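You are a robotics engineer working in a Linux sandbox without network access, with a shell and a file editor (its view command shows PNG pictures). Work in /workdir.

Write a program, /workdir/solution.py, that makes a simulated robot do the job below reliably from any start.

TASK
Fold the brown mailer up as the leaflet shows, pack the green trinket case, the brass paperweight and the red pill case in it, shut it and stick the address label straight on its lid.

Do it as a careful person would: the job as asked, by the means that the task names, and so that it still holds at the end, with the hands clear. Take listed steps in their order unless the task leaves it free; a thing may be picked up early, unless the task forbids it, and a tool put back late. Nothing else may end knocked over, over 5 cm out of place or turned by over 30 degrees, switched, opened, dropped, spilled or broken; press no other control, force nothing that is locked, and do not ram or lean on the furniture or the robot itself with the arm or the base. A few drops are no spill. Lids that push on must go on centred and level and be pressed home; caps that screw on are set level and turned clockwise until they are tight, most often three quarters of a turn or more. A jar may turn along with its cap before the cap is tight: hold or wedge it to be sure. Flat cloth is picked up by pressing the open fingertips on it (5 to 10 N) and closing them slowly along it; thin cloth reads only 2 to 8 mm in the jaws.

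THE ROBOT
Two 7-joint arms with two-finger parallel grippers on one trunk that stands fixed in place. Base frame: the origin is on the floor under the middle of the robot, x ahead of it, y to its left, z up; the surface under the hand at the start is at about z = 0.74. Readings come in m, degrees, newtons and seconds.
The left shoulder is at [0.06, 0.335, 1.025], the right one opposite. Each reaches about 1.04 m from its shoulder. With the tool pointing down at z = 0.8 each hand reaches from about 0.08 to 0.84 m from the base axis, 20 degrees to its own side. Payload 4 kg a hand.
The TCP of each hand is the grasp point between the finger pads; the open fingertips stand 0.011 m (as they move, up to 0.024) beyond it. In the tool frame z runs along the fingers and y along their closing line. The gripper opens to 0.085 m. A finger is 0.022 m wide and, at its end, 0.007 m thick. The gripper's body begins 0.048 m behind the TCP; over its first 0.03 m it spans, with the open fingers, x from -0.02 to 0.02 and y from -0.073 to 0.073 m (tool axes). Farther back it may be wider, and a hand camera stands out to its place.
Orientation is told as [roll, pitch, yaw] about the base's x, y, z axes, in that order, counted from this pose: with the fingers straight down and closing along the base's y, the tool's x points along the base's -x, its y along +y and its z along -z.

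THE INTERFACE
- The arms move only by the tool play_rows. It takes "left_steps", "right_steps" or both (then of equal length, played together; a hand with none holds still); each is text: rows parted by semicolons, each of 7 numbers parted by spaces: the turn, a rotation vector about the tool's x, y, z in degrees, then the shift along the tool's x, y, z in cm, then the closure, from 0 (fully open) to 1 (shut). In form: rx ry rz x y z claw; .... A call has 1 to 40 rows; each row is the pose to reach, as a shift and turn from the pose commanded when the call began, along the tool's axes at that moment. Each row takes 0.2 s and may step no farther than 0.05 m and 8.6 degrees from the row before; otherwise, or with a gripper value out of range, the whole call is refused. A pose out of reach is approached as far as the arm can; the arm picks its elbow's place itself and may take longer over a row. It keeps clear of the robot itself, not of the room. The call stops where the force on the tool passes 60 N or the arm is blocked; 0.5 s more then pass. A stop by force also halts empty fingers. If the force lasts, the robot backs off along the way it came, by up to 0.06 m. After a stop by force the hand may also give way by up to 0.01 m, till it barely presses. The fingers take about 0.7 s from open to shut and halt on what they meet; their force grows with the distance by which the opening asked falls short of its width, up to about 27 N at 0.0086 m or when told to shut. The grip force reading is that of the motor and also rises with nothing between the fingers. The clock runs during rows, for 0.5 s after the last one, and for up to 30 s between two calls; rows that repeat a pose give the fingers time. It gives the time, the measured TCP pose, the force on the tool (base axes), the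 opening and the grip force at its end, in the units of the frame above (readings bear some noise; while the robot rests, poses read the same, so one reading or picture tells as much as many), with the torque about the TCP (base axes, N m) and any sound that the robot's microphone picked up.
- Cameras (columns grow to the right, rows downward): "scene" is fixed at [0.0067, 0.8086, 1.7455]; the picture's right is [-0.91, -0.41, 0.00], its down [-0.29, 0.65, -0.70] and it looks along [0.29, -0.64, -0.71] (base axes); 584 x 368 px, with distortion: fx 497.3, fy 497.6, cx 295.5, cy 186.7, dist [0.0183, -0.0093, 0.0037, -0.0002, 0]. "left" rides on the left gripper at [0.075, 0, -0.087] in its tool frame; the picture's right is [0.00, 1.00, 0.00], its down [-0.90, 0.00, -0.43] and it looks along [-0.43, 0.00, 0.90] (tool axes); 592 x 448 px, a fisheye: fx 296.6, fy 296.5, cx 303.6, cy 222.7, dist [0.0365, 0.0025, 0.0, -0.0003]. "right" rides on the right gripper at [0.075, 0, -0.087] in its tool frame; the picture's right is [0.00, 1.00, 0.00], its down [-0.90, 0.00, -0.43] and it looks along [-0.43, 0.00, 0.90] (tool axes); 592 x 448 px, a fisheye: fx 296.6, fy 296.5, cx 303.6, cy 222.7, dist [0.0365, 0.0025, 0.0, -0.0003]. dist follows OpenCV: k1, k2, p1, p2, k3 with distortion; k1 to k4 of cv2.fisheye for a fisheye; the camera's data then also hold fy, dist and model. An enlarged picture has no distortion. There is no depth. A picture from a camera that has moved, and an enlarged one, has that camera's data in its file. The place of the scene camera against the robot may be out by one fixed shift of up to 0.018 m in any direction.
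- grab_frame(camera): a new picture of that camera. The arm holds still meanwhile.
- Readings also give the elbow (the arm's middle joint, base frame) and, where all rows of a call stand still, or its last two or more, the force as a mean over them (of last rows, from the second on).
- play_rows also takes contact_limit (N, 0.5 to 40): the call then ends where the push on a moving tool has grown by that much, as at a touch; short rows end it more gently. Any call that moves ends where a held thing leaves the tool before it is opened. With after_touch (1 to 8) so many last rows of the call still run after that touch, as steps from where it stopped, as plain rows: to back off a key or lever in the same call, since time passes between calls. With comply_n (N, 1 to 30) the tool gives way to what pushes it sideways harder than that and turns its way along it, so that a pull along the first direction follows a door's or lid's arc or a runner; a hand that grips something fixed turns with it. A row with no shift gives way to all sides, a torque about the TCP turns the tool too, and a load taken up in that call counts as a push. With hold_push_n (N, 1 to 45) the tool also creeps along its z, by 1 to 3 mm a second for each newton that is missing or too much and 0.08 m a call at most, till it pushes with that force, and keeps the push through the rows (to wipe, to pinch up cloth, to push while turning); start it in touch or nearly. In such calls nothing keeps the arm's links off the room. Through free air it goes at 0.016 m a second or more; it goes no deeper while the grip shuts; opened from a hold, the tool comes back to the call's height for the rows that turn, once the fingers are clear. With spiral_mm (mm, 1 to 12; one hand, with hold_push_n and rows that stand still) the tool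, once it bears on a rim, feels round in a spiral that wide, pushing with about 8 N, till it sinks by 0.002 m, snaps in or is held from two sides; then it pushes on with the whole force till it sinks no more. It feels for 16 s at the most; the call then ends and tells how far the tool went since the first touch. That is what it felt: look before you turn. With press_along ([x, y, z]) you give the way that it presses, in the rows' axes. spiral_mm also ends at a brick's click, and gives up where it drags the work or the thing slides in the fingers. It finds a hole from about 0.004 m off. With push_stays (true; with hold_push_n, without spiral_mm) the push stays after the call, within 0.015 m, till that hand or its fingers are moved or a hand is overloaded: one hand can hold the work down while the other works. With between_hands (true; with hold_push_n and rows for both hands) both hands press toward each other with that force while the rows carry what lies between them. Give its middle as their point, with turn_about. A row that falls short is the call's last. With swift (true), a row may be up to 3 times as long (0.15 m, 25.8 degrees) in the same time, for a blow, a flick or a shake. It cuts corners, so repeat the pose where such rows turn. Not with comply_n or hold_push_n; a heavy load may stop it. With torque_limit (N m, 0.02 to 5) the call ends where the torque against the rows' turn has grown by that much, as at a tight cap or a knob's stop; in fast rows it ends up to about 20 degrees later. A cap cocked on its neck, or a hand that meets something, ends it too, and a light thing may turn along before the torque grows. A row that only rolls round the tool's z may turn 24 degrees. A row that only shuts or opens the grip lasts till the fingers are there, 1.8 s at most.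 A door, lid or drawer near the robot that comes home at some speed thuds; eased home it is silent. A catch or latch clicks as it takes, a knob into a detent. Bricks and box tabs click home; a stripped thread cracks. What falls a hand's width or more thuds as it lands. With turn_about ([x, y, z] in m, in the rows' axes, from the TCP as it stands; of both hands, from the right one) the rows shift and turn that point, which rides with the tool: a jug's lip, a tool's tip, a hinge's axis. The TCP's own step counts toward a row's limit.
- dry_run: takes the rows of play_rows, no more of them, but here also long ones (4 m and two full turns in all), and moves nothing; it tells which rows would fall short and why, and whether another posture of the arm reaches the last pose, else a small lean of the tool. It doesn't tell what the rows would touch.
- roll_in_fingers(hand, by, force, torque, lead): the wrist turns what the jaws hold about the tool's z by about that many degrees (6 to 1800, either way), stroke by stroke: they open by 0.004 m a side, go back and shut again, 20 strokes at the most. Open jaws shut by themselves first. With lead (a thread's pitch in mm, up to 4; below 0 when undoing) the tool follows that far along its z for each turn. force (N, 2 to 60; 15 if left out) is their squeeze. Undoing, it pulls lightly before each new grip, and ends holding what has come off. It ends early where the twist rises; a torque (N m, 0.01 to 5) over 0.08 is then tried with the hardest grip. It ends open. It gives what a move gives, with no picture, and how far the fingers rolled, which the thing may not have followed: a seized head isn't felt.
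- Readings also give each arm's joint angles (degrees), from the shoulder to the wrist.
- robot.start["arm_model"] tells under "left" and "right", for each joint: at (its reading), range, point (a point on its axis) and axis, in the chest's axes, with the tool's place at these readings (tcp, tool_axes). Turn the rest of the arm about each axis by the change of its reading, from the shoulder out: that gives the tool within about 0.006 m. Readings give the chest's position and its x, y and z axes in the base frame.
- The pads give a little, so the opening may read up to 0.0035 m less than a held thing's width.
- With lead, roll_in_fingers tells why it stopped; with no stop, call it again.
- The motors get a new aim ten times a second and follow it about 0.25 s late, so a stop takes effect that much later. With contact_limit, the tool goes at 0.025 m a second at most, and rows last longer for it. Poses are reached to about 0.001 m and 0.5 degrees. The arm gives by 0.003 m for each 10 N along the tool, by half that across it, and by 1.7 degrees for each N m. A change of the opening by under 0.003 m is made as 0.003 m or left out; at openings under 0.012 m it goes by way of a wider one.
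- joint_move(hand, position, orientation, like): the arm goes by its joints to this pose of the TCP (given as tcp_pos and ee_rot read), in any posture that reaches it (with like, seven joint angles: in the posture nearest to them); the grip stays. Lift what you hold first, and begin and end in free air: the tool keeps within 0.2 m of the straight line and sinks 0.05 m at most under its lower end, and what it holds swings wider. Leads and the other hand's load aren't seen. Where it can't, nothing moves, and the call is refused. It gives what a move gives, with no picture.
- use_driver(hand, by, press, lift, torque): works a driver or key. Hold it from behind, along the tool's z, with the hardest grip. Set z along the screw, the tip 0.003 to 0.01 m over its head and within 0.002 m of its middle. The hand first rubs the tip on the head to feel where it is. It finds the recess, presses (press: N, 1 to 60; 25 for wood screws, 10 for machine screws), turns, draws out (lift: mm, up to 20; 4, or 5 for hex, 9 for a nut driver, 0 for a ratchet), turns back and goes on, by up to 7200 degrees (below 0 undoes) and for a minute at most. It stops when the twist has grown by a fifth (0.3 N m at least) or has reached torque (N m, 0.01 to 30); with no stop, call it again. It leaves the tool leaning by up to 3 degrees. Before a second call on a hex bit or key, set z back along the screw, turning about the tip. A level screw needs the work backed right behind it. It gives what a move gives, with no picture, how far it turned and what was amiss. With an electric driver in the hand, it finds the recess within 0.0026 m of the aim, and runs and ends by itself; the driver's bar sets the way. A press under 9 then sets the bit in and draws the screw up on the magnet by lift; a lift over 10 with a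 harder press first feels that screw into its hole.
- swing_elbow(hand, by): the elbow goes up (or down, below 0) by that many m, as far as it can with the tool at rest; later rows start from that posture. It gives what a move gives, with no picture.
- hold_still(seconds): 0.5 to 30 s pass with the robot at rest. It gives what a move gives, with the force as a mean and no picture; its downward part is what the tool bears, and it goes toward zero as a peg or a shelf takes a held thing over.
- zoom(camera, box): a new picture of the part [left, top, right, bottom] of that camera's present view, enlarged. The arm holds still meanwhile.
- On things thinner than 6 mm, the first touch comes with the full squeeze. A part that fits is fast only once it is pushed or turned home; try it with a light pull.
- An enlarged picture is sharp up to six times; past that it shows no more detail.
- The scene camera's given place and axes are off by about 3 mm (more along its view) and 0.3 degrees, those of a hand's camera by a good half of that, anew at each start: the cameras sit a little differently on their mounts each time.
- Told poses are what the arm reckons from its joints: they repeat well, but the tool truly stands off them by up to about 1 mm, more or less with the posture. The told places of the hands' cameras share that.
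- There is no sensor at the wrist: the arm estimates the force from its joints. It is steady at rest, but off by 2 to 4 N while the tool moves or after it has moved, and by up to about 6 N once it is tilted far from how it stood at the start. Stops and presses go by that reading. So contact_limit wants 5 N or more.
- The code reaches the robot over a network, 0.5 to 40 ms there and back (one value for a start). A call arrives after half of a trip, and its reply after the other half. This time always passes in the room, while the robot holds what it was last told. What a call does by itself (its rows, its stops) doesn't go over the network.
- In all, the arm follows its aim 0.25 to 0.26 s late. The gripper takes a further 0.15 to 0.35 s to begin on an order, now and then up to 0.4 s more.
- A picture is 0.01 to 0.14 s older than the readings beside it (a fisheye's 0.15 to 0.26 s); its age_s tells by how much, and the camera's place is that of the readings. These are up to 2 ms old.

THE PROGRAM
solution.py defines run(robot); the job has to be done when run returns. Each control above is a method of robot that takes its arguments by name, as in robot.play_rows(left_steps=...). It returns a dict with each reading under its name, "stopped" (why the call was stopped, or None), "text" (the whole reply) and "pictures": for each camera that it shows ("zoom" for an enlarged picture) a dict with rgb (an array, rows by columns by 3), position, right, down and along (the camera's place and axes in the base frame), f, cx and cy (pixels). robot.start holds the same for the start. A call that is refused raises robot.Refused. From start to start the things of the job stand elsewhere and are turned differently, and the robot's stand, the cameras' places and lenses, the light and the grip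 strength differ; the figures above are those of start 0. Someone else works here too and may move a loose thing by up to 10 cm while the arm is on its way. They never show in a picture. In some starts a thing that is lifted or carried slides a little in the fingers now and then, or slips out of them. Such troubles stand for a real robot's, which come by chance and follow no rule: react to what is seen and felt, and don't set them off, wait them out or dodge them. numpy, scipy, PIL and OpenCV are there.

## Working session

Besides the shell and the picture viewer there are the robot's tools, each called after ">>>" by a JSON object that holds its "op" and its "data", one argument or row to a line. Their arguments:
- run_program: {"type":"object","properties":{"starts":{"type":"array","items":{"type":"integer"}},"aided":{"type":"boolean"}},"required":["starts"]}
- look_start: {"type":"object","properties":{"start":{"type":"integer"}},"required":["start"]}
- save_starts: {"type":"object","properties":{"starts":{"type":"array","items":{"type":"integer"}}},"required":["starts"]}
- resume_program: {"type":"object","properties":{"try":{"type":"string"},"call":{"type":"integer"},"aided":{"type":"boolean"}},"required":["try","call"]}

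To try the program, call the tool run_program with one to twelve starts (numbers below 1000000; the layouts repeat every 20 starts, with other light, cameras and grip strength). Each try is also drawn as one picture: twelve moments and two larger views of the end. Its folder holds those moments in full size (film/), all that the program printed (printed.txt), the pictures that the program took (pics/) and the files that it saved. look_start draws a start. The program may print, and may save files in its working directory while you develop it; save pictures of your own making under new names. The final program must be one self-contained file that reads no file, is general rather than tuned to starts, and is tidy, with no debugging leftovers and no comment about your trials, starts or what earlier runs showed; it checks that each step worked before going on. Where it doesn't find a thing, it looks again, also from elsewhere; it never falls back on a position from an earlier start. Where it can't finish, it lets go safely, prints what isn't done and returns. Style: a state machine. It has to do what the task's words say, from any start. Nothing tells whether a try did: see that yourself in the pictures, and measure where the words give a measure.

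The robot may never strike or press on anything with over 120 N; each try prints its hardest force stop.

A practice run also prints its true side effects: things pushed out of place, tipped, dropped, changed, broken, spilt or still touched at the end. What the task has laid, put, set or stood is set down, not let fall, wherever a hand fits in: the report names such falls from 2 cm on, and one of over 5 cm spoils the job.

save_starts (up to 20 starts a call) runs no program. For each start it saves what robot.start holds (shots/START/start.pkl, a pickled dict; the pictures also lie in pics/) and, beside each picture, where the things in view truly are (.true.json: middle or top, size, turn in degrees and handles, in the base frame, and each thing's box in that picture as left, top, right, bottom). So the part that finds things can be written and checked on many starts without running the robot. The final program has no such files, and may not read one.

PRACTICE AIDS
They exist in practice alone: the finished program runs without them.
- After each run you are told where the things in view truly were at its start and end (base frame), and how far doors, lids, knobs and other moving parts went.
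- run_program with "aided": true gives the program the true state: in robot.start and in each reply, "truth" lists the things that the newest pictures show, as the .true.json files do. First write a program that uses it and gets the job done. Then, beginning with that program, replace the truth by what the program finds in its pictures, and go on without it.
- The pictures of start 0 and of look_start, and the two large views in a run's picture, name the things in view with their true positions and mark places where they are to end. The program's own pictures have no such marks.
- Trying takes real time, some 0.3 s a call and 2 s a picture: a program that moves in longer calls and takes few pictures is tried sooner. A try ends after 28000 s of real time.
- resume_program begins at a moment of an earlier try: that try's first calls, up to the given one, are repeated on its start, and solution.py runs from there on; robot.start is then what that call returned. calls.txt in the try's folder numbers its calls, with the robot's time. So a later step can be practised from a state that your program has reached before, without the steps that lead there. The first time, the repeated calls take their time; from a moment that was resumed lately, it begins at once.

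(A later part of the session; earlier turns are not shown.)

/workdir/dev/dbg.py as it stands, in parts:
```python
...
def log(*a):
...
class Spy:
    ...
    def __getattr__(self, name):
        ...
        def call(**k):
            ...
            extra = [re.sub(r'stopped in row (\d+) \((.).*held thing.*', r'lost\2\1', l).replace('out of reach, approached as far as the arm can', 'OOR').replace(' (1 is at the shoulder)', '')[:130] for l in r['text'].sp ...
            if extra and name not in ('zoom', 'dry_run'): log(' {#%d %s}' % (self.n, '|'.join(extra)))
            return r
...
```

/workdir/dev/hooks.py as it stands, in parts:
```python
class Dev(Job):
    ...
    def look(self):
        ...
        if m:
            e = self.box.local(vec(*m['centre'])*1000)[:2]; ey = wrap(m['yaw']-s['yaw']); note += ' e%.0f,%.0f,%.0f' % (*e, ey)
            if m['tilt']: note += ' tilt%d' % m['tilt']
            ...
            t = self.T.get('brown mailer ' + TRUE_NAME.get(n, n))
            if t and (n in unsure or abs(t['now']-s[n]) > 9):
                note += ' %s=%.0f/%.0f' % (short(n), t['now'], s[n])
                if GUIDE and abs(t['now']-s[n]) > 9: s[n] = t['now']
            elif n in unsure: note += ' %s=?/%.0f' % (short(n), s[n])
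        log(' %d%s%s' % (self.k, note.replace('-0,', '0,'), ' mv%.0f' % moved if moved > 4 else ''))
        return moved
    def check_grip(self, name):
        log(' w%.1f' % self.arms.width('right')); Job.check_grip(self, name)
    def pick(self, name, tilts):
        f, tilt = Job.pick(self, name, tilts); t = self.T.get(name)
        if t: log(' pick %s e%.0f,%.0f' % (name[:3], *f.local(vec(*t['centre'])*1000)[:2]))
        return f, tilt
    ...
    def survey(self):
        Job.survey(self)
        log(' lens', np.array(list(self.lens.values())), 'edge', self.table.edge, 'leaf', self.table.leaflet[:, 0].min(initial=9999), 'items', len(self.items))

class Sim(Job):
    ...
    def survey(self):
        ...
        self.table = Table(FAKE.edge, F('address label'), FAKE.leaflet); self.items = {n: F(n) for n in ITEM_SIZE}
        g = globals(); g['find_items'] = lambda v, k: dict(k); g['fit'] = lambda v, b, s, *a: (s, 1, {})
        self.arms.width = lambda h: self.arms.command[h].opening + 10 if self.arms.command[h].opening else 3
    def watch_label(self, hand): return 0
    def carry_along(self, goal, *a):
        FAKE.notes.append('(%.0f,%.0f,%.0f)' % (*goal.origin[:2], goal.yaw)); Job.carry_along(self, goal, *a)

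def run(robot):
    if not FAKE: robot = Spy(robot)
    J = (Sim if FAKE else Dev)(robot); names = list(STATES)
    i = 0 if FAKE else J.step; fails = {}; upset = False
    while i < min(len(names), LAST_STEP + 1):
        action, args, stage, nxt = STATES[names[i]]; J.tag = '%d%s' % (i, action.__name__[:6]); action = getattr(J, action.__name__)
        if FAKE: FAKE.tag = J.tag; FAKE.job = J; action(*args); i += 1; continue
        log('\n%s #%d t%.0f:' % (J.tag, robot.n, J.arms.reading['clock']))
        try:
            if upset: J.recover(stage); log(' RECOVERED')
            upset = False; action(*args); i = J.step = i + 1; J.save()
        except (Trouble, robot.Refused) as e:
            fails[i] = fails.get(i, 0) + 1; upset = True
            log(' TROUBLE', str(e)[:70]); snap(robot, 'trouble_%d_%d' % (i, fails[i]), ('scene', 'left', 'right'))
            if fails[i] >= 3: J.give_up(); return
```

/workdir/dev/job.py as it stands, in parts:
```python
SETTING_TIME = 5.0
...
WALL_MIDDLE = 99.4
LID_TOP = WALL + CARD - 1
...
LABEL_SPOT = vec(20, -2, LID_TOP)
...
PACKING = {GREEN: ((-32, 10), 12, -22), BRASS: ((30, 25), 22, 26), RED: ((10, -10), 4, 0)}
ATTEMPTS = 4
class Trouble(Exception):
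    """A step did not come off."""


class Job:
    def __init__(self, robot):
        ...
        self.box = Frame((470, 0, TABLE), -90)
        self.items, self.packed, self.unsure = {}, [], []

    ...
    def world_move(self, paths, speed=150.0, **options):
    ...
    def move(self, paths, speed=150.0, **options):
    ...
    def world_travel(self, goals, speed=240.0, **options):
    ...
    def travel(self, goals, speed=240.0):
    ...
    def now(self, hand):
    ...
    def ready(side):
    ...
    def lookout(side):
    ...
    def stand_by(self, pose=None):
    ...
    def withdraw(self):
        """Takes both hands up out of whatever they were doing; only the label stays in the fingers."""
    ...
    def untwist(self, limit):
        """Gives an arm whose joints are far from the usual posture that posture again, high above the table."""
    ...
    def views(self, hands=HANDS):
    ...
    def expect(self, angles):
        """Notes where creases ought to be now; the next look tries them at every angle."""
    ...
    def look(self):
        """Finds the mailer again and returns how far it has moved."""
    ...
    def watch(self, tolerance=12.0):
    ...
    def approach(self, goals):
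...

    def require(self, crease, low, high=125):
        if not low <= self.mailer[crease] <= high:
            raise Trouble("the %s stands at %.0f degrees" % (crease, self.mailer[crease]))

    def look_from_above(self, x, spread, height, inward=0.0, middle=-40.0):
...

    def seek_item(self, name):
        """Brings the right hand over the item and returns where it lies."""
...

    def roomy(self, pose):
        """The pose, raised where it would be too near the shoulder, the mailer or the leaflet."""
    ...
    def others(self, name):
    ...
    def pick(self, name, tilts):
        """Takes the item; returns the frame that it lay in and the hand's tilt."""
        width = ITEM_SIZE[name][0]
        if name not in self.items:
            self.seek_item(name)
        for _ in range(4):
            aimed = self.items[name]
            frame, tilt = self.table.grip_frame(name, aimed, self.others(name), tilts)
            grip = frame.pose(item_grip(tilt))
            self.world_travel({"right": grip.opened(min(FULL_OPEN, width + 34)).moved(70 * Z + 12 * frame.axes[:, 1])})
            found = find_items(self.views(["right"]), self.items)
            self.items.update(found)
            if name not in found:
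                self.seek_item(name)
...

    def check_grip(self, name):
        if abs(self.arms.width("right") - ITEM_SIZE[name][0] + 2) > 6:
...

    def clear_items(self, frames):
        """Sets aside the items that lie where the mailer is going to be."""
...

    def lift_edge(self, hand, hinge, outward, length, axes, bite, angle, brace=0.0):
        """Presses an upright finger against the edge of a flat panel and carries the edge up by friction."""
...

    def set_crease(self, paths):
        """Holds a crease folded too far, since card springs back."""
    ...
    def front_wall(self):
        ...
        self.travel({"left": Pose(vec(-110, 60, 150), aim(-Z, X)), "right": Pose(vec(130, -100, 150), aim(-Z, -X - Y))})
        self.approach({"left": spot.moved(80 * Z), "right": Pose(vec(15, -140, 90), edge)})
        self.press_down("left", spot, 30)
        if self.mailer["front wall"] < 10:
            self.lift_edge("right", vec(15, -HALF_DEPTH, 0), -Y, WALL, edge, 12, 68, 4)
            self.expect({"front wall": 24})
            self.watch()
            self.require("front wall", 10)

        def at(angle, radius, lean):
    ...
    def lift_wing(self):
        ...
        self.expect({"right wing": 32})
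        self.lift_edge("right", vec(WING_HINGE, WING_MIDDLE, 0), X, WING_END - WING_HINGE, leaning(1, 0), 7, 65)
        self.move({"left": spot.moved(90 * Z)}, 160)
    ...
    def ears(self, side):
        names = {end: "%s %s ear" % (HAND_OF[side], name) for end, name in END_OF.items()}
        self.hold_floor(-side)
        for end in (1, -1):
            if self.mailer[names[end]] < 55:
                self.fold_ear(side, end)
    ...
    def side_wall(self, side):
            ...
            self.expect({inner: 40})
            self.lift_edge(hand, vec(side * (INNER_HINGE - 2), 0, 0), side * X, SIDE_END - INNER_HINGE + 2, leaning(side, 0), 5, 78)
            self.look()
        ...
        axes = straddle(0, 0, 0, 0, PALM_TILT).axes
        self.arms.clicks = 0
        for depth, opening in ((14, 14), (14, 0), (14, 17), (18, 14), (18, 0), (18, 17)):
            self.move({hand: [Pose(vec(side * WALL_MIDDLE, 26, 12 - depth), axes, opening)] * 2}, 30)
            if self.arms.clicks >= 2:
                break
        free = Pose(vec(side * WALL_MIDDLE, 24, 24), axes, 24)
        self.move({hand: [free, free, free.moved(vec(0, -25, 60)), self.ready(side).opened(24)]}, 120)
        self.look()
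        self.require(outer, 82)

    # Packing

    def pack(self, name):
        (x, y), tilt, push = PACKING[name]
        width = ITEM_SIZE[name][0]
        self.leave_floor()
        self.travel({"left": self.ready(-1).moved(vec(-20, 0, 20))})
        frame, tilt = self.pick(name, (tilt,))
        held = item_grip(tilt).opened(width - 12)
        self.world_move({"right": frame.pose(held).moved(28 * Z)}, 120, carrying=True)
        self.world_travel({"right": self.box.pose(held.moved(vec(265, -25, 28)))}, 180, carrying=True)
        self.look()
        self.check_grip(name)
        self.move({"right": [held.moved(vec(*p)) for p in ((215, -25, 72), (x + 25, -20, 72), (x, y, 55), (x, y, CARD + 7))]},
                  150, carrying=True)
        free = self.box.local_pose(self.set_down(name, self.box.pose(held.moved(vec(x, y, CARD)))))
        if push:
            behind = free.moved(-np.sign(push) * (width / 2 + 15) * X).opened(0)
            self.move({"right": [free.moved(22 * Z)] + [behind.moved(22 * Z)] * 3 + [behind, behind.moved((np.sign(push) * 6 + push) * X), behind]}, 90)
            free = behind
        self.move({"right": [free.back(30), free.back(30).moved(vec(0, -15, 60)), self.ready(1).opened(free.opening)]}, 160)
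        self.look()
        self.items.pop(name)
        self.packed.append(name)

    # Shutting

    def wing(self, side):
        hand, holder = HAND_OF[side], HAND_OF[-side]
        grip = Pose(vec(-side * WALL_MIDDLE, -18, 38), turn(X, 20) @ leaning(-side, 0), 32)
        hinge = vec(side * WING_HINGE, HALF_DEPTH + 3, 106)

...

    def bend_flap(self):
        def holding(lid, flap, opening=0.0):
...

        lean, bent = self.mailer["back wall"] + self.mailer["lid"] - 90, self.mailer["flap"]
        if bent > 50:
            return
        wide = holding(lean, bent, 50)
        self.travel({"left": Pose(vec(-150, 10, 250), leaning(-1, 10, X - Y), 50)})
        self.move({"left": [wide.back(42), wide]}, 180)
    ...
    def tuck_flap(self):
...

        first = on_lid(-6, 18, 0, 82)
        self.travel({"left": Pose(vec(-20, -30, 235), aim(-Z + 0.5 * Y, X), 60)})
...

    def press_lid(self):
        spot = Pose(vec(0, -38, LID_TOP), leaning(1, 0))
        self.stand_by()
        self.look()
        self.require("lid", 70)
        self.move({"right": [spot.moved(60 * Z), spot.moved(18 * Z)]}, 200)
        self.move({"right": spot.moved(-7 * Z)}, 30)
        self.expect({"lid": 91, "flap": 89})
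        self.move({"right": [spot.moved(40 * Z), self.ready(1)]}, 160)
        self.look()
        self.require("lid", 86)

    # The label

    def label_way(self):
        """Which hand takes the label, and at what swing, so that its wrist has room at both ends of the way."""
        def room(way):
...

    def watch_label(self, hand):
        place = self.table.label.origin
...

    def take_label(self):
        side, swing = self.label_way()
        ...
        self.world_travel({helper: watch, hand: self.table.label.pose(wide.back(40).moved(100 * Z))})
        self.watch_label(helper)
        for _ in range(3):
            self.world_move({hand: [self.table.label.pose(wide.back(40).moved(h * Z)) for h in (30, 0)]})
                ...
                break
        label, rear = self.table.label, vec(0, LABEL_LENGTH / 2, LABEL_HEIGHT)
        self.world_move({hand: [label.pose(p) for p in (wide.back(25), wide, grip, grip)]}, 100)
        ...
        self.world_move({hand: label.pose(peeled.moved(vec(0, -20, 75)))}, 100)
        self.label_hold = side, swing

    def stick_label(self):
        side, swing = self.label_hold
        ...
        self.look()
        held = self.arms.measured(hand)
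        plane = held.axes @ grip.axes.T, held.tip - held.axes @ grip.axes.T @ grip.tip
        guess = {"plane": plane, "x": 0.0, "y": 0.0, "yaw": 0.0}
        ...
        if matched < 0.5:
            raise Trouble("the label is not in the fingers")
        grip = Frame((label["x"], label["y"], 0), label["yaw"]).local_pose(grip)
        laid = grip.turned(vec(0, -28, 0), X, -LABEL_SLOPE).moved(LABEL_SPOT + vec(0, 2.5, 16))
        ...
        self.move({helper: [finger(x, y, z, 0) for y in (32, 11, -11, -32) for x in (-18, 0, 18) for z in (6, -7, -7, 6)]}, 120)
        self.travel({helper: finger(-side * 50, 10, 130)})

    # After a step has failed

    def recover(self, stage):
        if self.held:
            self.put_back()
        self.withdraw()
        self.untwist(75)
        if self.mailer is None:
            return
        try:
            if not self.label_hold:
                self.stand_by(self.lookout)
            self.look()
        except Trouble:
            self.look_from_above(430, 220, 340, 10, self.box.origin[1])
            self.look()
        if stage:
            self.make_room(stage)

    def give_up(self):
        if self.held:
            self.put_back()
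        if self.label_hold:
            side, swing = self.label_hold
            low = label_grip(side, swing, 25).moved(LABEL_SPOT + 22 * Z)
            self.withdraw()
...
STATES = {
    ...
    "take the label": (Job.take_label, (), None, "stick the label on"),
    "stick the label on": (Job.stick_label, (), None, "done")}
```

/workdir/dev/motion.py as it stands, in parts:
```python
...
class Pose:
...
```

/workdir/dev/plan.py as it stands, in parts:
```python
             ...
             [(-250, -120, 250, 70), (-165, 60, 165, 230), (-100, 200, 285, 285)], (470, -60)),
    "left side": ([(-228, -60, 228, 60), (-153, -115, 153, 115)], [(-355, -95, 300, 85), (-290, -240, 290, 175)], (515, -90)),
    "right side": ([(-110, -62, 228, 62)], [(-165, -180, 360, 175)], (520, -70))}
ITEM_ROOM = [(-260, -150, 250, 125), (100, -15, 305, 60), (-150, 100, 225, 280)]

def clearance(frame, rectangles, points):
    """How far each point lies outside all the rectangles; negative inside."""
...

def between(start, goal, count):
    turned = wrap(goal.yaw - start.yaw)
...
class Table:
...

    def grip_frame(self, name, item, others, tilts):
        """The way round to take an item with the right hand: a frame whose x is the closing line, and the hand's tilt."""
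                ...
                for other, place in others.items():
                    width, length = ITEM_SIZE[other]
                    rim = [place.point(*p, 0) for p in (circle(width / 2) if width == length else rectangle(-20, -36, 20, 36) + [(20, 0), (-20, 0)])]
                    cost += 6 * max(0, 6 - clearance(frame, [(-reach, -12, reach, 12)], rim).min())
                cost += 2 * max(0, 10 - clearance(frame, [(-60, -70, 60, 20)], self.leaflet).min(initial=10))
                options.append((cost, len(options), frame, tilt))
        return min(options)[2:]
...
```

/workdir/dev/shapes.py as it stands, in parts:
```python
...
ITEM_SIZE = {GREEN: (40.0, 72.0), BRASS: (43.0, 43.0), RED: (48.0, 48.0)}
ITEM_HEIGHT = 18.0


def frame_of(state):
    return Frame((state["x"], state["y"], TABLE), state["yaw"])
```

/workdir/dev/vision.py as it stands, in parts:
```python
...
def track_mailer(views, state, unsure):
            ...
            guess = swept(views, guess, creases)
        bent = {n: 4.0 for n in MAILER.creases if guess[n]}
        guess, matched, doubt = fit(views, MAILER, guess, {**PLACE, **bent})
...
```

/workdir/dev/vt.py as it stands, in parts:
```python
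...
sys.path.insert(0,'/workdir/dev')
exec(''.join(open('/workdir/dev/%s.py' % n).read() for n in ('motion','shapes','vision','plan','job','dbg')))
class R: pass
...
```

View /workdir/v.png

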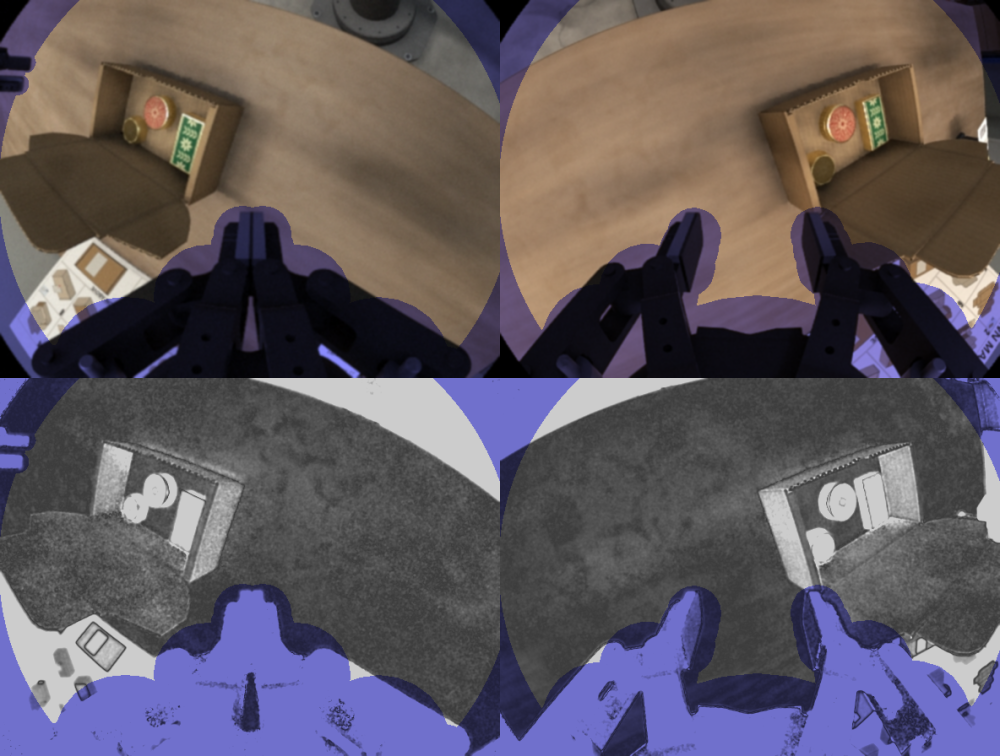

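```bash
cd /workdir; cp -r dev dev_033; cat > /tmp/p.py <<'E'
import re
def sub(path, old, new, count=1):
    s = open(path).read(); assert s.count(old) >= 1, (path, old[:60]); assert count != 1 or s.count(old) == 1, ('many', old[:60])
    open(path, 'w').write(s.replace(old, new))
def between(path, start, end, new):
    s = open(path).read(); a = s.index(start); b = s.index(end, a) if end else len(s)
    open(path, 'w').write(s[:a] + new + s[b:])
J, V, P, S, M, H = ('/workdir/dev/%s.py' % n for n in ('job', 'vision', 'plan', 'shapes', 'motion', 'hooks'))
E
cp /tmp/p.py dev/ed.py; cat > /tmp/e.py <<'E'
exec(open('/workdir/dev/ed.py').read())
sub(S, '''ITEM_HEIGHT = 18.0
''', '''ITEM_HEIGHT = 18.0
ITEM_BODY = {name: Body([Panel(name, circle(w / 2) if w == l else rectangle(-w / 2, -l / 2, w / 2, l / 2))], 0.0, "item")
             for name, (w, l) in ITEM_SIZE.items()}
INSIDE = (-93, -53, 93, 53)
''')
# clearance moves to shapes
s = open(P).read(); a = s.index('def clearance'); b = s.index('def between')
open(P, 'w').write(s[:a] + s[b:]); open(S, 'a').write('\n\n' + s[a:b].rstrip() + '\n')
sub(V, 'for n in MAILER.creases if guess[n]}', 'for n in MAILER.creases if guess[n] % 90}')
open(V, 'a').write('''

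def find_inside(view, box, name, packed):
    """Where the item lies in the open box, beside the `packed` ones; places are in the box's own frame."""
    plane = Map(box.origin[:2] - 130, box.origin[:2] + 130, 2, ITEM_HEIGHT)
    image = np.clip(plane.read(view, view.signs["item"]), 0, 1)
    image *= clearance(box, [INSIDE], plane.points).reshape(image.shape) < 0

    def footprint(item, x, y, yaw):
        ring = ITEM_BODY[item].rings(ITEM_BODY[item].lying(x, y, yaw))[0]
        return cv2.fillPoly(np.zeros(image.shape, np.uint8), [np.int32(np.round((ring[:, :2] - plane.low) / plane.cell))], 1)

    for other, place in packed.items():
        image[cv2.dilate(footprint(other, *box.point(place.origin)[:2], box.yaw + place.yaw), np.ones((5, 5))) > 0] *= 0.4
    x, y, yaw = plane.match(image, ITEM_BODY[name], range(0, 180, 10 if name == GREEN else 180), 10)
    find_inside.score = image[footprint(name, x, y, yaw) > 0].mean()
    if find_inside.score < 0.65:
        return None
    return Frame(box.local(vec(x, y, TABLE)), yaw - box.yaw)
''')
sub(P, '[(-355, -95, 300, 85)', '[(-368, -95, 300, 85)')
sub(P, '[(-165, -180, 360, 175)]', '[(-195, -180, 360, 175)]')
sub(P, 'def grip_frame(self, name, item, others, tilts):', 'def grip_frame(self, name, item, others, card, tilts):')
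sub(P, '''                    width, length = ITEM_SIZE[other]
                    rim = [place.point(*p, 0) for p in (circle(width / 2) if width == length else rectangle(-20, -36, 20, 36) + [(20, 0), (-20, 0)])]
''', '''                    rim = place.origin + ITEM_BODY[other].points @ place.axes.T
''')
sub(P, '''                options.append((cost, len(options), frame, tilt))''', '''                centres, radii = hand_spheres(pose.opened(2 * reach - 26), pose.back(WRIST_LENGTH).tip)
                cost += 4 * (radii - np.linalg.norm(card[:, None] - centres, axis=2)).max(initial=0)
                options.append((cost, len(options), frame, tilt))''')

sub(J, '''    """A step did not come off."""
''', '''    """A step did not come off; `back_to` names an earlier state whose work has to be done again."""

    def __init__(self, text, back_to=None):
        super().__init__(text)
        self.back_to = back_to
''')
sub(J, 'self.items, self.packed, self.unsure = {}, [], []', 'self.items, self.lost, self.packed, self.clicks, self.unsure = {}, {}, {}, {}, []')
sub(J, '''    def require(self, crease, low, high=125):
        if not low <= self.mailer[crease] <= high:
            raise Trouble("the %s stands at %.0f degrees" % (crease, self.mailer[crease]))
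''', '''    def require(self, crease, least, back_to=None):
        if self.mailer[crease] < least:
            raise Trouble("the %s stands at %.0f degrees" % (crease, self.mailer[crease]), back_to)
''')
between(J, '    def seek_item', '    def roomy', '''    def sight_items(self):
        """Notes the items that the right hand sees on the table, and returns them."""
        found = find_items(self.views(["right"]), {**self.lost, **self.items})
        found = {n: p for n, p in found.items() if n not in self.packed and clearance(self.box, [INSIDE], p.origin)[0] > 0}
        self.items.update(found)
        self.lost = {n: p for n, p in self.lost.items() if n not in found}
        return found

    def seek_item(self, name):
        """Looks for the item from more and more places, first where it was last."""
        if name in self.items:
            self.lost[name] = self.items.pop(name)
        spots = [self.lost[name].origin + shift for shift in (vec(25, 0, 130), vec(60, -70, 210))] if name in self.lost else []
        for spot in spots + [vec(x, y, TABLE + 300) for x, y in ((500, -400), (620, -250), (430, -520), (560, -560), (430, -250))]:
            self.world_travel({"right": self.roomy(oriented("right", spot, -Z, 20, 70))})
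            if name in self.sight_items():
                return
        raise Trouble("the %s is not in sight" % name)

    def look_inside(self, name):
        """Looks down into the box, and notes the item as packed if it lies there."""
        self.travel({"right": Pose(vec(20, -20, 135), leaning(1, 8), 60)})
        self.look()
        place = find_inside(self.seen[1], self.box, name, self.packed)
        if place:
            self.packed[name] = place
            del self.lost[name]
        self.travel({"right": self.ready(1).opened(60)})

''')
sub(J, '''            frame, tilt = self.table.grip_frame(name, aimed, self.others(name), tilts)
''', '''            frame, tilt = self.table.grip_frame(name, aimed, self.others(name), card[card[:, 2] > TABLE + 12], tilts)
''')
sub(J, '''        width = ITEM_SIZE[name][0]
        if name not in self.items:
''', '''        width, card = ITEM_SIZE[name][0], np.vstack(MAILER.rings(self.mailer))
        if name not in self.items:
''')
sub(J, '''            found = find_items(self.views(["right"]), self.items)
            self.items.update(found)
            if name not in found:''', '''            found = self.sight_items()
            if name not in found:''')
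between(J, '    def check_grip', '    def clear_items', '''    def holds(self, name):
        return abs(self.arms.width("right") - ITEM_SIZE[name][0] + 2) < 6

    def check_grip(self, name):
        if not self.holds(name):
            raise Trouble("the %s is not in the fingers" % name)

    def set_down(self, name, pose):
        """Lowers the item to `pose`, or till it meets something, and lets go of it; returns the opened hand."""
        width = ITEM_SIZE[name][0]
        self.check_grip(name)
        if self.arms.go({"right": pose.opened(width - 12).moved(-1 * Z)}, 40, carrying=True, contact_limit=10):
            pose = self.arms.command["right"]
        self.held = None
        self.world_move({"right": [pose.opened(width + 6)] * 2})
        return pose.opened(width + 6)

    def put_back(self):
        """Returns the item in the right hand to where it lay, or notes where it was lost."""
        (name, grip), pose = self.held, self.arms.command["right"]
        self.held, grip = None, grip.opened(pose.opening)
        self.items.pop(name, None)
        self.lost[name] = Frame((*pose.tip[:2], TABLE), 0)
        if not self.holds(name):
            return
        if clearance(self.box, [(-190, -110, 190, 110)], pose.tip)[0] < 0:
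            over = pose.moved((TABLE + 82 - pose.tip[2]) * Z)
            self.world_move({"right": [over, over.moved(self.box.point(265, -25, 82) - over.tip)]}, 120, carrying=True)
        self.lost[name] = Frame((*grip.tip[:2], TABLE), 0)
        self.world_travel({"right": grip.moved(28 * Z)}, 180, carrying=True)
        self.world_move({"right": grip.moved(7 * Z)}, 100, carrying=True)
        self.set_down(name, grip)

''')
between(J, '    def lift_edge', '    def set_crease', '''    def lift_edge(self, hand, hinge, outward, length, axes, bites, angle, brace=0.0):
        """Presses an upright finger against the edge of a flat panel and carries the edge up by friction.

        `bites` tells how far the finger is sent into the edge at the start and at the end of the way.
        """
        def at(degrees, gap, lift=0.0):
            return Pose(hinge + outward * (length * cos(degrees) + 7 + gap) + Z * ((length - 4) * sin(degrees) - 2.2 + lift), axes)

        self.move({hand: at(0, 7, 6)}, 180)
        self.move({hand: at(0, 7)}, 30)
        holder = HANDS[hand == "left"]
        held = self.now(holder)
        self.move({hand: at(0, -bites[0]), holder: held.moved(brace * outward)}, 35)
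        more = np.clip(0.6 * bites[0] - self.arms.lag(hand) @ self.box.axes @ outward, 0, 4)
        self.move({hand: [at(angle * k, -np.interp(k, (0, 1), bites) - more) for k in np.linspace(0 if more > 1 else 1 / 6, 1, 6)]}, 100)
        self.move({hand: [at(0, 8, length * sin(angle) - 2), at(0, 30, 77)], holder: held}, 120)

''')
sub(J, '''        if self.mailer["front wall"] < 10:
            self.lift_edge("right", vec(15, -HALF_DEPTH, 0), -Y, WALL, edge, 12, 68, 4)
            self.expect({"front wall": 24})
            self.watch()
            self.require("front wall", 10)
''', '''        if self.mailer["front wall"] < 15:
            self.expect({"front wall": 24})
            self.lift_edge("right", vec(22, -HALF_DEPTH, 0), -Y, WALL, edge, (12, 10), 62, 4)
            self.watch()
            self.require("front wall", 15)
''')
sub(J, '"right": Pose(vec(15, -140, 90), edge)', '"right": Pose(vec(22, -140, 90), edge)')
sub(J, 'leaning(1, 0), 7, 65)', 'leaning(1, 0), (8, 4), 65)')
sub(J, 'leaning(side, 0), 5, 78)', 'leaning(side, 0), (5, 1), 78)')
sub(J, '''        self.hold_floor(-side)
        if self.mailer[inner] < 20''', '''        self.hold_floor(-side)
        again, self.arms.clicks = side in self.clicks, self.clicks.get(side, 0)
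        if self.mailer[inner] < 20''')
sub(J, '''        self.arms.clicks = 0
''', '')
sub(J, '''            if self.arms.clicks >= 2:
                break
''', '''            self.clicks[side] = self.arms.clicks
            if self.clicks[side] >= 2:
                self.unsure = []
                self.mailer.update({n: 90.0 for n in MAILER.creases if n.startswith(hand) and "ear" in n})
                break
''')
sub(J, '''        self.require(outer, 82)
''', '''        if self.clicks[side] < 2 and not again:
            raise Trouble("the %s wall's tabs have not clicked home" % hand)
        self.require(outer, 80)
''')
between(J, '    def pack(self', '    # Shutting', '''    def pack(self, name):
        if name in self.packed:
            return
        (x, y), tilt, push = PACKING[name]
        width = ITEM_SIZE[name][0]
        in_order = all(np.linalg.norm(place.origin[:2] - PACKING[n][0] - vec(PACKING[n][2], 0)) < 16 for n, place in self.packed.items())
        self.leave_floor()
        self.travel({"left": self.ready(-1).moved(vec(-20, 0, 20))})
        frame, tilt = self.pick(name, (tilt,))
        held = item_grip(tilt).opened(width - 12)
        self.world_move({"right": frame.pose(held).moved(28 * Z)}, 120, carrying=True)
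        self.world_travel({"right": self.box.pose(held.moved(vec(265, -25, 28)))}, 180, carrying=True)
        self.look()
        self.check_grip(name)
        way = (215, -25, 72), (x + 25, -12, 72), (x, y, 55), (x, y, CARD + (10 if in_order else ITEM_HEIGHT + 10))
        self.move({"right": [held.moved(vec(*p)) for p in way]}, 150, carrying=True)
        free = self.box.local_pose(self.set_down(name, self.box.pose(held.moved(vec(x, y, CARD)))))
        self.items.pop(name)
        self.lost[name] = Frame(self.box.point(x, y, 0), 0)
        if push and in_order:
            behind = held.moved(vec(x - np.sign(push) * (width / 2 + 15), y, CARD)).opened(0)
            self.move({"right": [free.moved(22 * Z)] + [behind.moved(22 * Z)] * 3 + [behind, behind.moved((np.sign(push) * 6 + push) * X), behind]}, 90)
            free = behind
        self.move({"right": [free.back(30), free.back(30).moved(vec(0, -15, 60))]}, 160)
        self.look_inside(name)
        if name not in self.packed:
            raise Trouble("the %s is not to be seen in the box" % name)

''')
between(J, '    def wing(self', '    def bend_flap', '''    def lid_lean(self):
        return self.mailer["back wall"] + self.mailer["lid"] - 90

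    def wing(self, side):
        hand, holder = HAND_OF[side], HAND_OF[-side]
        if self.mailer[hand + " wing"] > 92:
            return
        grip = Pose(vec(-side * WALL_MIDDLE, -24, 38), turn(X, 20) @ leaning(-side, 0), 32)
        hinge, lean = vec(side * WING_HINGE, HALF_DEPTH + 3, 106), max(0.0, self.lid_lean())

        def at(angle, radius=38.0, shift=(0, 0, 0)):
            along = side * X * cos(angle) - Y * sin(angle)
            normal = side * X * sin(angle) + Y * cos(angle)
            point = vec(0, HALF_DEPTH, WALL) + turn(X, lean) @ (hinge + along * radius - Y * 9 * cos(angle) - vec(0, HALF_DEPTH, WALL))
            return touching(point, turn(X, lean) @ normal, leaning(side, 58)).moved(shift)

        self.approach({holder: grip.back(60), hand: self.ready(side).moved(side * 25 * X)})
        self.move({holder: grip}, 160)
        self.move({holder: [grip.opened(0)] * 3 + [grip.opened(0).moved(-4 * Z)]}, 40)
        self.watch()
        self.expect({hand + " wing": 100})
        self.move({hand: [at(0, 38, shift) for shift in ((side * 55, -13, 25), (side * 45, 32, 20), (0, 32, 0))]}, 180)
        self.move({hand: [at(a) for a in (0, 25, 50, 75, 100, 125, 150, 170)]}, 110)
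        self.arms.wait(SETTING_TIME)
        self.move({hand: [at(140), at(105), at(85, 46), at(85, 72), self.lookout(side)]}, 140)
        grip = self.now(holder).opened(26)
        self.move({holder: [grip, grip, grip.back(55), self.lookout(-side)]}, 160)
        self.look()
        self.require(hand + " wing", 85)

    def shut_lid(self):
        """The right hand lays two fingertips on the right wall's top, just clear of the lid, while the left one works."""
        rim = Pose(vec(97, -8, WALL + CARD + 11), leaning(1, 84, Z), 56)
        for hand in HANDS:
            self.require(hand + " wing", 85, "fold the right wing")
        self.approach({"right": rim.moved(vec(20, 0, 40)), "left": self.lookout(-1)})
        self.press_down("right", rim, 16)
        if self.mailer["flap"] < 50:
            self.bend_flap()
        self.tuck_flap()
        self.move({"right": rim.moved(vec(20, 0, 40))}, 160)

    def check_closing(self):
        if self.arms.lag("right")[2] < 3:
            raise Trouble("the hold on the box has slipped")
        if np.linalg.norm(self.arms.force("left")) > 17:
            raise Trouble("something blocks the lid")

''')
sub(J, '''        lean, bent = self.mailer["back wall"] + self.mailer["lid"] - 90, self.mailer["flap"]
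        if bent > 50:
            return
        wide = holding(lean, bent, 50)
''', '''        bent = self.mailer["flap"]
        wide = holding(self.lid_lean(), bent, 50)
''')
between(J, '        first = on_lid', '    def press_lid', '''        lean = np.clip(self.lid_lean() - 6, -6, 40)
        first = on_lid(lean, 18, 0, 82)
        self.travel({"left": Pose(vec(-20, -30, 235), aim(-Z + 0.5 * Y, X), 60)})
        self.move({"left": [first.moved(65 * Z), first]}, 140)
        self.check_closing()
        self.expect({"lid": 80, "flap": 97})
        self.move({"left": [on_lid(*step) for step in ((15, 18, 0, 78), (30, 17, 0, 76), (45, 15, 0, 72), (49, 14, 0, 55)) if step[0] > lean]}, 90)
        for step in ((51, 80, 40, 7), (54, 95, 40, 15), (59, 109, 40, 22), (65, 110, 37, 24), (72, 106, 26, 24)):
            self.check_closing()
            self.move({"left": cornering(*step)}, 50)
        last = on_lid(84, 23, 36, 60, 2)
        self.move({"left": [on_lid(73, 30, 22, 56, 2), on_lid(78, 26, 34, 56, 2), last]}, 50)
        self.move({"left": [last.back(45), last.back(60).moved(70 * Z), last.back(60).moved(vec(-90, 0, 80))]}, 140)

''')
between(J, '    def press_lid', '    # The label', '''    def press_lid(self):
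        spot = Pose(vec(0, -38, LID_TOP), leaning(1, 0))
        self.stand_by()
        self.look()
        self.require("lid", 68, "tuck the flap in")
        self.move({"right": [spot.moved(60 * Z), spot.moved(18 * Z)]}, 200)
        self.move({"right": spot.moved(-7 * Z)}, 30)
        gap = self.arms.measured("right").tip[2] - TABLE - LID_TOP
        self.expect({"lid": 91, "flap": 89})
        self.move({"right": [spot.moved(40 * Z), self.ready(1)]}, 160)
        self.look()
        if gap > 3:
            raise Trouble("the lid stays %.0f mm open" % gap)
        self.require("lid", 84)

''')
sub(J, '''            raise Trouble("the label is not in the fingers")
''', '''            raise Trouble("the label is not to be seen in the fingers")
''')
sub(J, '''        self.label_hold = side, swing

''', '''        if find_label(self.views([helper]), label.origin[:2] - 90, label.origin[:2] + 90, label) is not None:
            raise Trouble("the label has stayed on the dispenser")
        self.label_hold = side, swing

''') if False else None
sub(J, '''        self.travel({helper: finger(-side * 50, 10, 130)})
''', '''        self.travel({helper: finger(-side * 50, 10, 130)})

    def check_result(self):
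        self.stand_by(self.lookout)
        self.look()
        self.require("lid", 84, "press the lid home")
        guess = LABEL.lying(*self.box.point(LABEL_SPOT)[:2], self.box.yaw, LID_TOP)
        label, matched, _ = fit(self.seen, LABEL, guess, PLACE, (12, 8, 5, 4))
        if matched < 0.5:
            raise Trouble("the label is not on the lid", "take the label")
        print("The mailer is packed and shut; the label lies %.1f degrees askew." % (label["yaw"] - self.box.yaw))
''')
between(J, '    def recover', '    def give_up', '''    def recover(self, stage):
        if self.held:
            self.put_back()
        self.withdraw()
        self.untwist(75)
        if self.mailer is None:
            return
        if self.mailer["right wing"] > 60:
            self.unsure += [(n,) for n in ("flap", "left wing", "right wing") if (n,) not in self.unsure]
        try:
            if not self.label_hold:
                self.stand_by(self.lookout)
            self.look()
        except Trouble:
            self.look_from_above(430, 220, 340, 10, self.box.origin[1])
            self.look()
        for name, place in list(self.lost.items()):
            if 1 in self.clicks and clearance(self.box, [INSIDE], place.origin)[0] < 80:
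                self.look_inside(name)
        if stage:
            self.make_room(stage)

''')
sub(J, '''(Job.stick_label, (), None, "done")}''', '''(Job.stick_label, (), None, "check the result"),
    "check the result": (Job.check_result, (), None, "done")}''')
open('/workdir/dev/main.py', 'w').write('''

def run(robot):
    job, state, upset, failures = Job(robot), "find the things", False, dict.fromkeys(STATES, 0)
    while state != "done":
        action, arguments, stage, following = STATES[state]
        try:
            if upset:
                job.recover(stage)
            action(job, *arguments)
            state, upset = following, False
        except (Trouble, robot.Refused) as trouble:
            print("Could not %s: %s." % (state, trouble))
            failures[state] += 1
            if failures[state] == ATTEMPTS:
                break
            state, upset = getattr(trouble, "back_to", None) or state, True
    else:
        return
    try:
        job.give_up()
    except (Trouble, robot.Refused) as trouble:
        print("Could not take the hands clear: %s." % trouble)
    print("Not done: %s." % "; ".join(list(STATES)[list(STATES).index(state):]))
''')
E
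python3 /tmp/e.py; grep -n "find_label" dev/job.py
```

```text
143:        label, edge = find_label(views[:2] + views[-2:]), find_table_edge(views)
676:        label = find_label(self.views([hand]), place[:2] - 170, place[:2] + 170)
```

```bash
cd /workdir; cat > /tmp/e.py <<'E'
exec(open('/workdir/dev/ed.py').read())
between(J, '    def watch_label', '    def take_label', '''    def watch_label(self, views):
        """Finds the label on its dispenser again and returns how far it has moved, or None."""
        place = self.table.label.origin
        label = find_label(views, place[:2] - 170, place[:2] + 170)
        if label is None:
            return None
        self.table.label = frame_of(label)
        return np.linalg.norm(self.table.label.origin - place)

    def held_label(self, views):
        """The hand's pose in the frame of the label that it holds, as the other hand sees it, or None."""
        side, swing = self.label_hold
        grip, hand = label_grip(side, swing), self.arms.measured(HAND_OF[side])
        axes = hand.axes @ grip.axes.T
        guess = {"plane": (axes, hand.tip - axes @ grip.tip), "x": 0.0, "y": 0.0, "yaw": 0.0}
        label, matched, _ = fit([v for v in views if v.hand != HAND_OF[side]], LABEL, guess, PLACE, (20, 12, 6, 4, 4))
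        return Frame((label["x"], label["y"], 0), label["yaw"]).local_pose(grip) if matched > 0.5 else None

''')
between(J, '        self.watch_label(helper)\n', '        label, rear =', '''        for height in (None, 0, 0, 0):
            if height is not None:
                self.world_move({hand: [self.table.label.pose(wide.back(40).moved(h * Z)) for h in (30, 0)]})
            moved = self.watch_label(self.views([helper]))
            if moved is None:
                raise Trouble("the label is not in sight")
            if height is not None and moved < 10:
                break
''')
between(J, '        for height in (None', '        label, rear =', '''        if self.watch_label(self.views([helper])) is None:
            raise Trouble("the label is not in sight")
        self.world_move({hand: [self.table.label.pose(wide.back(40).moved(h * Z)) for h in (30, 0)]})
        if (self.watch_label(self.views([helper])) or 0) > 10:
            raise Trouble("the label has moved")
''')
sub(J, '''        self.label_hold = side, swing

''', '''        self.label_hold = side, swing
        views = self.views([helper])
        if self.held_label(views) is None and self.watch_label(views) is not None:
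            self.label_hold = None
            raise Trouble("the label has stayed on its dispenser")

''')
between(J, '        held = self.arms.measured(hand)\n', '        laid = ', '''        grip = self.held_label(self.seen) or grip
''')
# hooks
sub(H, '''    def pack(self, name):
        Job.pack(self, name)
        log(' in:' + ' '.join('%s(%.0f,%.0f,%.0f)' % (n[0], *self.box.local(vec(*self.T[n]['centre'])*1000)) for n in self.packed if n in self.T))
''', '''    def look_inside(self, name):
        Job.look_inside(self, name); p = self.packed.get(name); t = self.T.get(name)
        log(' in%.2f' % find_inside.score, p and '(%.0f,%.0f)' % tuple(p.origin[:2]), t and '/(%.0f,%.0f,%.0f)' % tuple(self.box.local(vec(*t['centre'])*1000)))
    def held_label(self, views):
        p = Job.held_label(self, views); g = label_grip(*self.label_hold)
        log(' held', p and '%.0f,%.0f,%.1f' % (*(p.tip-g.tip)[:2], rotvec(p.axes @ g.axes.T)[2])); return p
    def lift_edge(self, hand, hinge, outward, *a):
        lag = self.arms.lag
        def spy(h): log(' lag%.0f' % (lag(h) @ self.box.axes @ outward)); return lag(h)
        self.arms.lag = spy
        try: Job.lift_edge(self, hand, hinge, outward, *a)
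        finally: del self.arms.lag
    def check_closing(self):
        log(' c%.0f/%.0f' % (self.arms.lag('right')[2], np.linalg.norm(self.arms.force('left')))); Job.check_closing(self)
''')
sub(H, "        log(' w%.1f' % self.arms.width('right')); Job.check_grip(self, name)", "        if not self.holds(name): log(' w%.1f' % self.arms.width('right'))\n        Job.check_grip(self, name)")
sub(H, "note += ' e%.0f,%.0f,%.0f' % (*e, ey)", "note += ' e%.0f,%.0f,%.0f' % (*e, ey) if np.abs(e).max() > 2.5 or abs(ey) > 1.3 else ''")
sub(H, "abs(t['now']-s[n]) > 9):", "abs(t['now']-s[n]) > 13):")
sub(H, "if GUIDE and abs(t['now']-s[n]) > 9:", "if GUIDE and abs(t['now']-s[n]) > 13:")
sub(H, "            elif n in unsure: note", "            elif n in unsure and 'ear' not in n: note")
sub(H, "        log(' %d%s%s' % (self.k, note.replace('-0,', '0,'), ' mv%.0f' % moved if moved > 4 else ''))", "        if note or moved > 6: log(' %d%s%s' % (self.k, note.replace('-0,', '0,'), ' mv%.0f' % moved if moved > 6 else ''))")
sub(H, "        if t: log(' pick %s e%.0f,%.0f' % (name[:3], *f.local(vec(*t['centre'])*1000)[:2]))", "        log(' ' + name[0] + ('(%.0f,%.0f)' % tuple(f.local(vec(*t['centre'])*1000)[:2]) if t and np.abs(f.local(vec(*t['centre'])*1000)[:2]).max() > 3 else ''))")
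sub(H, "log(' lens', np.array(list(self.lens.values())), 'edge',", "log(' edge',")
sub(H, "    def watch_label(self, hand): return 0\n", '''    def watch_label(self, views): return 0
    def held_label(self, views): return label_grip(*self.label_hold)
    def check_closing(self): pass
    def sight_items(self): return dict(self.items)
    def look_inside(self, name):
        self.travel({"right": Pose(vec(20, -20, 135), leaning(1, 8), 60)}); self.travel({"right": self.ready(1).opened(60)})
        self.packed[name] = Frame((*(PACKING[name][0] + vec(PACKING[name][2], 0)), 0), 0)
    def side_wall(self, side):
        self.clicks[side] = 2; Job.side_wall(self, side); self.mailer.update({n: 90.0 for n in MAILER.creases if n.startswith(HAND_OF[side]) and 'ear' in n})
    def press_lid(self):
        try: Job.press_lid(self)
        except Trouble: pass
''')
sub(H, "g['fit'] = lambda v, b, s, *a: (s, 1, {})", "g['fit'] = lambda v, b, s, *a: (s, 1, {}); g['print'] = lambda *a: None")
sub(H, "            if fails[i] >= 3: J.give_up(); return", "            if fails[i] >= 3: J.give_up(); return\n            if getattr(e, 'back_to', None): i = J.step = names.index(e.back_to)")
sub('/workdir/dev/dbg.py', "            if extra and name not in", "            extra = [l.replace('heard: ', '').replace('click, click', 'cc') for l in extra if not l.startswith('lost')]\n            if extra and name not in")
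E
python3 /tmp/e.py; python3 dev/build.py guide=1; cat dev/F; time dev/F 2>&1 | cut -c1-330
```

```text
#!/bin/bash
cd /workdir; (python3 dev/fake.py 0 1 2 3 4 5 6 7 8 9 > /tmp/f1.txt 2>&1 &  python3 dev/fake.py 10 11 12 13 14 15 16 17 18 19 > /tmp/f2.txt 2>&1; wait); cat /tmp/f1.txt /tmp/f2.txt | sed 's/2front_.hh=8. //' | cut -c1-300
0 t=472 (460,-70,-87) (510,-100,-87) 15wing[j:l7=3] 20check_[ERR l120 j:l4=0]
1 t=481 (470,-60,-87) (510,-110,-87) (520,-70,-87) 15wing[j:l7=3]
2 t=475 (460,-60,-87) (510,-90,-87) 15wing[j:l7=3] 20check_[ERR l121 j:l4=0]
3 t=484 (450,-210,-94) (510,-130,-87) (520,-70,-87) 15wing[j:l7=3]
4 t=475 (470,-60,-87) (510,-90,-87) 14wing[j:l7=2] 15wing[j:l7=3]
5 t=484 (480,-60,-87) (520,-120,-87) (520,-70,-87) 8side_w[disp=11] 15wing[j:l7=3]
6 t=484 (450,-50,-87) (490,-170,-80) (520,-70,-87) 6ears[j:r7=1] 14wing[j:l7=2] 15wing[j:l7=3 disp=9]
7 t=483 (480,-60,-87) (500,-140,-87) (520,-70,-87) 15wing[j:l7=3]
8 t=476 (460,-60,-87) (510,-90,-87) 14wing[j:l7=2] 15wing[j:l7=3] 20check_[ERR l121 j:l4=0]
9 t=469 (480,-60,-87) (510,-90,-87) 14wing[j:l7=2] 15wing[j:l7=3] 20check_[ERR l121 j:l4=0]
10 t=485 (470,-60,-87) (490,-170,-87) (520,-70,-87) 14wing[j:l7=2] 15wing[j:l7=3]
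11 t=479 (480,-110,-87) (480,-180,-80) (520,-120,-94) 6ears[j:r7=1] 14wing[j:l7=4] 15wing[j:l7=2] 16shut_l[ERR l6 j:l4=0] 17press_[j:l7=1] 18take_l[j:l7=1] 20check_[ERR l149 j:l4=0]
12 t=481 (480,-60,-87) (510,-150,-87) (520,-70,-87) 14wing[j:l7=3] 15wing[j:l7=3 disp=13]
13 t=470 (480,-60,-87) (510,-90,-87) 14wing[j:l7=2] 15wing[j:l7=3] 20check_[ERR l121 j:l4=0]
14 t=471 (480,-60,-87) (510,-90,-87) 14wing[j:l7=2] 15wing[j:l7=3] 20check_[ERR l121 j:l4=0]
15 t=483 (470,-60,-87) (510,-150,-87) (520,-70,-87) 14wing[j:l7=4] 15wing[j:l7=3]
16 t=482 (470,-60,-87) (500,-120,-80) (520,-70,-87) 6ears[j:r7=2] 14wing[j:l7=2] 15wing[j:l7=3]
17 t=480 (470,-60,-87) (490,-170,-87) (520,-70,-87) 14wing[j:l7=4] 15wing[j:l7=3]
18 t=471 (480,-60,-87) (510,-90,-87) 14wing[j:l7=4] 15wing[j:l7=3] 20check_[ERR l121 j:l4=0]
19 t=484 (460,-70,-94) (490,-180,-80) (520,-70,-87) 6ears[j:r7=1] 14wing[j:l7=4] 15wing[j:l7=3 disp=9]
real	4m2.592s
user	7m9.589s
sys	0m21.284s
```

```bash
cd /workdir; cat dev/tr.py; python3 dev/tr.py 0 20check left 2 | tail -12| cut -c1-200; python3 dev/tr.py 11 16shut left 4 | tail -42 | cut -c1-200
```

```text
"""tr.py layout [steptag hand every] : rows of a fake trace in the box frame (only layout: worst row of each step and hand)"""
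exec(open('/workdir/dev/vt.py').read())
tr,bx=pickle.load(open('/tmp/fk/trace%s.pkl'%sys.argv[1],'rb')); A=sys.argv[2:]
LIM=np.array([[-175,175],[-126,126],[-175,175],[2,145],[-175,175],[-117,117],[-175,175]])
def row(h,cmd,q,o,yaw):
    p,Rm,w=cmd[h]; P=Pose(p*1000+Rm[:,2]*finger_reach(w),Rm,w); L=Frame(o,yaw).local_pose(P)
    return P,'%s z%s x%s wr%.0f in%.0f %s'%(np.int32(L.tip),L.axes[:,2],L.axes[:,0],np.linalg.norm(wrist_offset(h,P)),inwardness(h,P),np.int32(q[h]))
if not A:
    worst={}
    for (tag,cmd,q),b in zip(tr,bx):
        for h in HANDS:
            m=np.minimum(q[h]-LIM[:,0],LIM[:,1]-q[h]).min()
            if m<worst.get((tag,h),(5,))[0]: worst[tag,h]=m,row(h,cmd,q,*b)[1]
    for (tag,h),v in worst.items(): print(tag,h[0],v[1])
else:
    h=[x for x in HANDS if x[0]==A[1]][0]; last=None; k=0
    for (tag,cmd,q),b in zip(tr,bx):
        if not tag.startswith(A[0]): continue
        P,t=row(h,cmd,q,*b)
        if last is not None and np.allclose(P.tip,last.tip,atol=.5) and np.allclose(P.axes,last.axes,atol=.01): continue
        last=P; k+=1
        if k%int(A[2])==0: print(k,t)Traceback (most recent call last):
  File "/workdir/dev/tr.py", line 16, in <module>
    h=[x for x in HANDS if x[0]==A[1]][0]; last=None; k=0
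      ~~~~~~~~~~~~~~~~~~~~~~~~~~~~~~~~^^^
IndexError: list index out of range
Traceback (most recent call last):
  File "/workdir/dev/tr.py", line 16, in <module>
    h=[x for x in HANDS if x[0]==A[1]][0]; last=None; k=0
      ~~~~~~~~~~~~~~~~~~~~~~~~~~~~~~~~^^^
IndexError: list index out of range
```

```bash
cd /workdir; python3 dev/tr.py 0 20check l 2 | tail -8| cut -c1-200; python3 dev/tr.py 11 16shut l 6 | tail -22 | cut -c1-200;  python3 dev/tr.py 0 16shut r 6 | tail -4 | cut -c1-200
```

```text
10 [-188  -43  200] z[ 0.5  0.1 -0.8] x[0.8 0.3 0.5] wr411 in147 [ -34   69 -107  112 -111  -66  161]
12 [-192  -42  202] z[ 0.5  0.1 -0.8] x[0.8 0.1 0.5] wr405 in132 [ -33   74 -112  113 -106  -71  172]
14 [-196  -41  204] z[ 0.5  0.2 -0.8] x[ 0.9 -0.1  0.5] wr399 in118 [ -10   98 -147  116  -89 -117  175]
16 [-200  -40  206] z[ 0.5  0.2 -0.8] x[ 0.8 -0.4  0.4] wr393 in104 [  -9   94 -145  123  -90 -117  175]
18 [-203  -38  208] z[ 0.5  0.2 -0.8] x[ 0.7 -0.6  0.3] wr387 in90 [  -8   90 -143  131  -91 -117  175]
20 [-207  -37  210] z[ 0.5  0.2 -0.8] x[ 0.6 -0.8  0.2] wr381 in76 [  -6   85 -140  138  -92 -117  175]
22 [-211  -36  212] z[ 0.5  0.2 -0.8] x[ 0.5 -0.9  0. ] wr375 in62 [  -2   79 -137  145  -93 -117  175]
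24 [-215  -35  214] z[ 0.5  0.3 -0.8] x[ 0.3 -0.9 -0.1] wr370 in48 [   2   72 -131  145  -96 -117  175]
6 [-174   -6  236] z[ 0.3  0.1 -0.9] x[ 0.5 -0.8  0.1] wr542 in61 [-12  35 -56  85  19  58 107]
12 [-95  40 240] z[ 0.1 -0.  -1. ] x[ 0.9 -0.4  0.1] wr678 in99 [ 20  49 -36  46  22  88  70]
18 [-40  66 187] z[ 0.  0. -1.] x[1. 0. 0.] wr707 in124 [ 54  74 112  35 -99 113  75]
24 [-40  70 179] z[-0.   0.7 -0.7] x[1. 0. 0.] wr514 in124 [  87   96  125   94 -100   79   96]
30 [-40  84 158] z[-0.  1. -0.] x[1. 0. 0.] wr468 in124 [ 104  124  108  104 -103   25   73]
36 [-40  -9 176] z[-0.   1.  -0.2] x[1. 0. 0.] wr414 in128 [117 109 102 115 -98  28  85]
42 [-27 -28 214] z[-0.   0.7 -0.7] x[ 1. -0. -0.] wr480 in130 [107  76 107 102 -75  57  93]
48 [-20  13 219] z[ 0.   0.1 -1. ] x[1. 0. 0.] wr667 in129 [ 69  63  88  53 -66  98  80]
54 [-20  -2 147] z[ 0.  0. -1.] x[1. 0. 0.] wr659 in129 [ 68  67  82  56 -67  96  81]
60 [-20 -36 116] z[ 0.  0. -1.] x[1. 0. 0.] wr618 in132 [ 76  68  84  69 -67  90  85]
66 [-20 -22  84] z[ 0.   0.4 -0.9] x[1. 0. 0.] wr540 in131 [ 91  73  90  89 -74  68  92]
72 [-20 -46  60] z[-0.   0.6 -0.8] x[1. 0. 0.] wr481 in132 [103  80  90 102 -82  54  93]
78 [-20 -83 141] z[-0.   0.6 -0.8] x[1. 0. 0.] wr471 in135 [109  74  98 104 -73  58  90]
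6 [178 -24 176] z[-0.8  0.2 -0.6] x[-0.5 -0.8  0.4] wr449 in48 [-69  79 -92 104  35  55 118]
12 [141 -14 137] z[-1.   0.1 -0.3] x[-0.3 -0.4  0.9] wr492 in80 [-65  94 -84  95  22  58 108]
18 [97 -8 75] z[-1.   0.  -0.1] x[-0.1 -0.   1. ] wr531 in104 [-58 105 -76  86  14  60 102]
```

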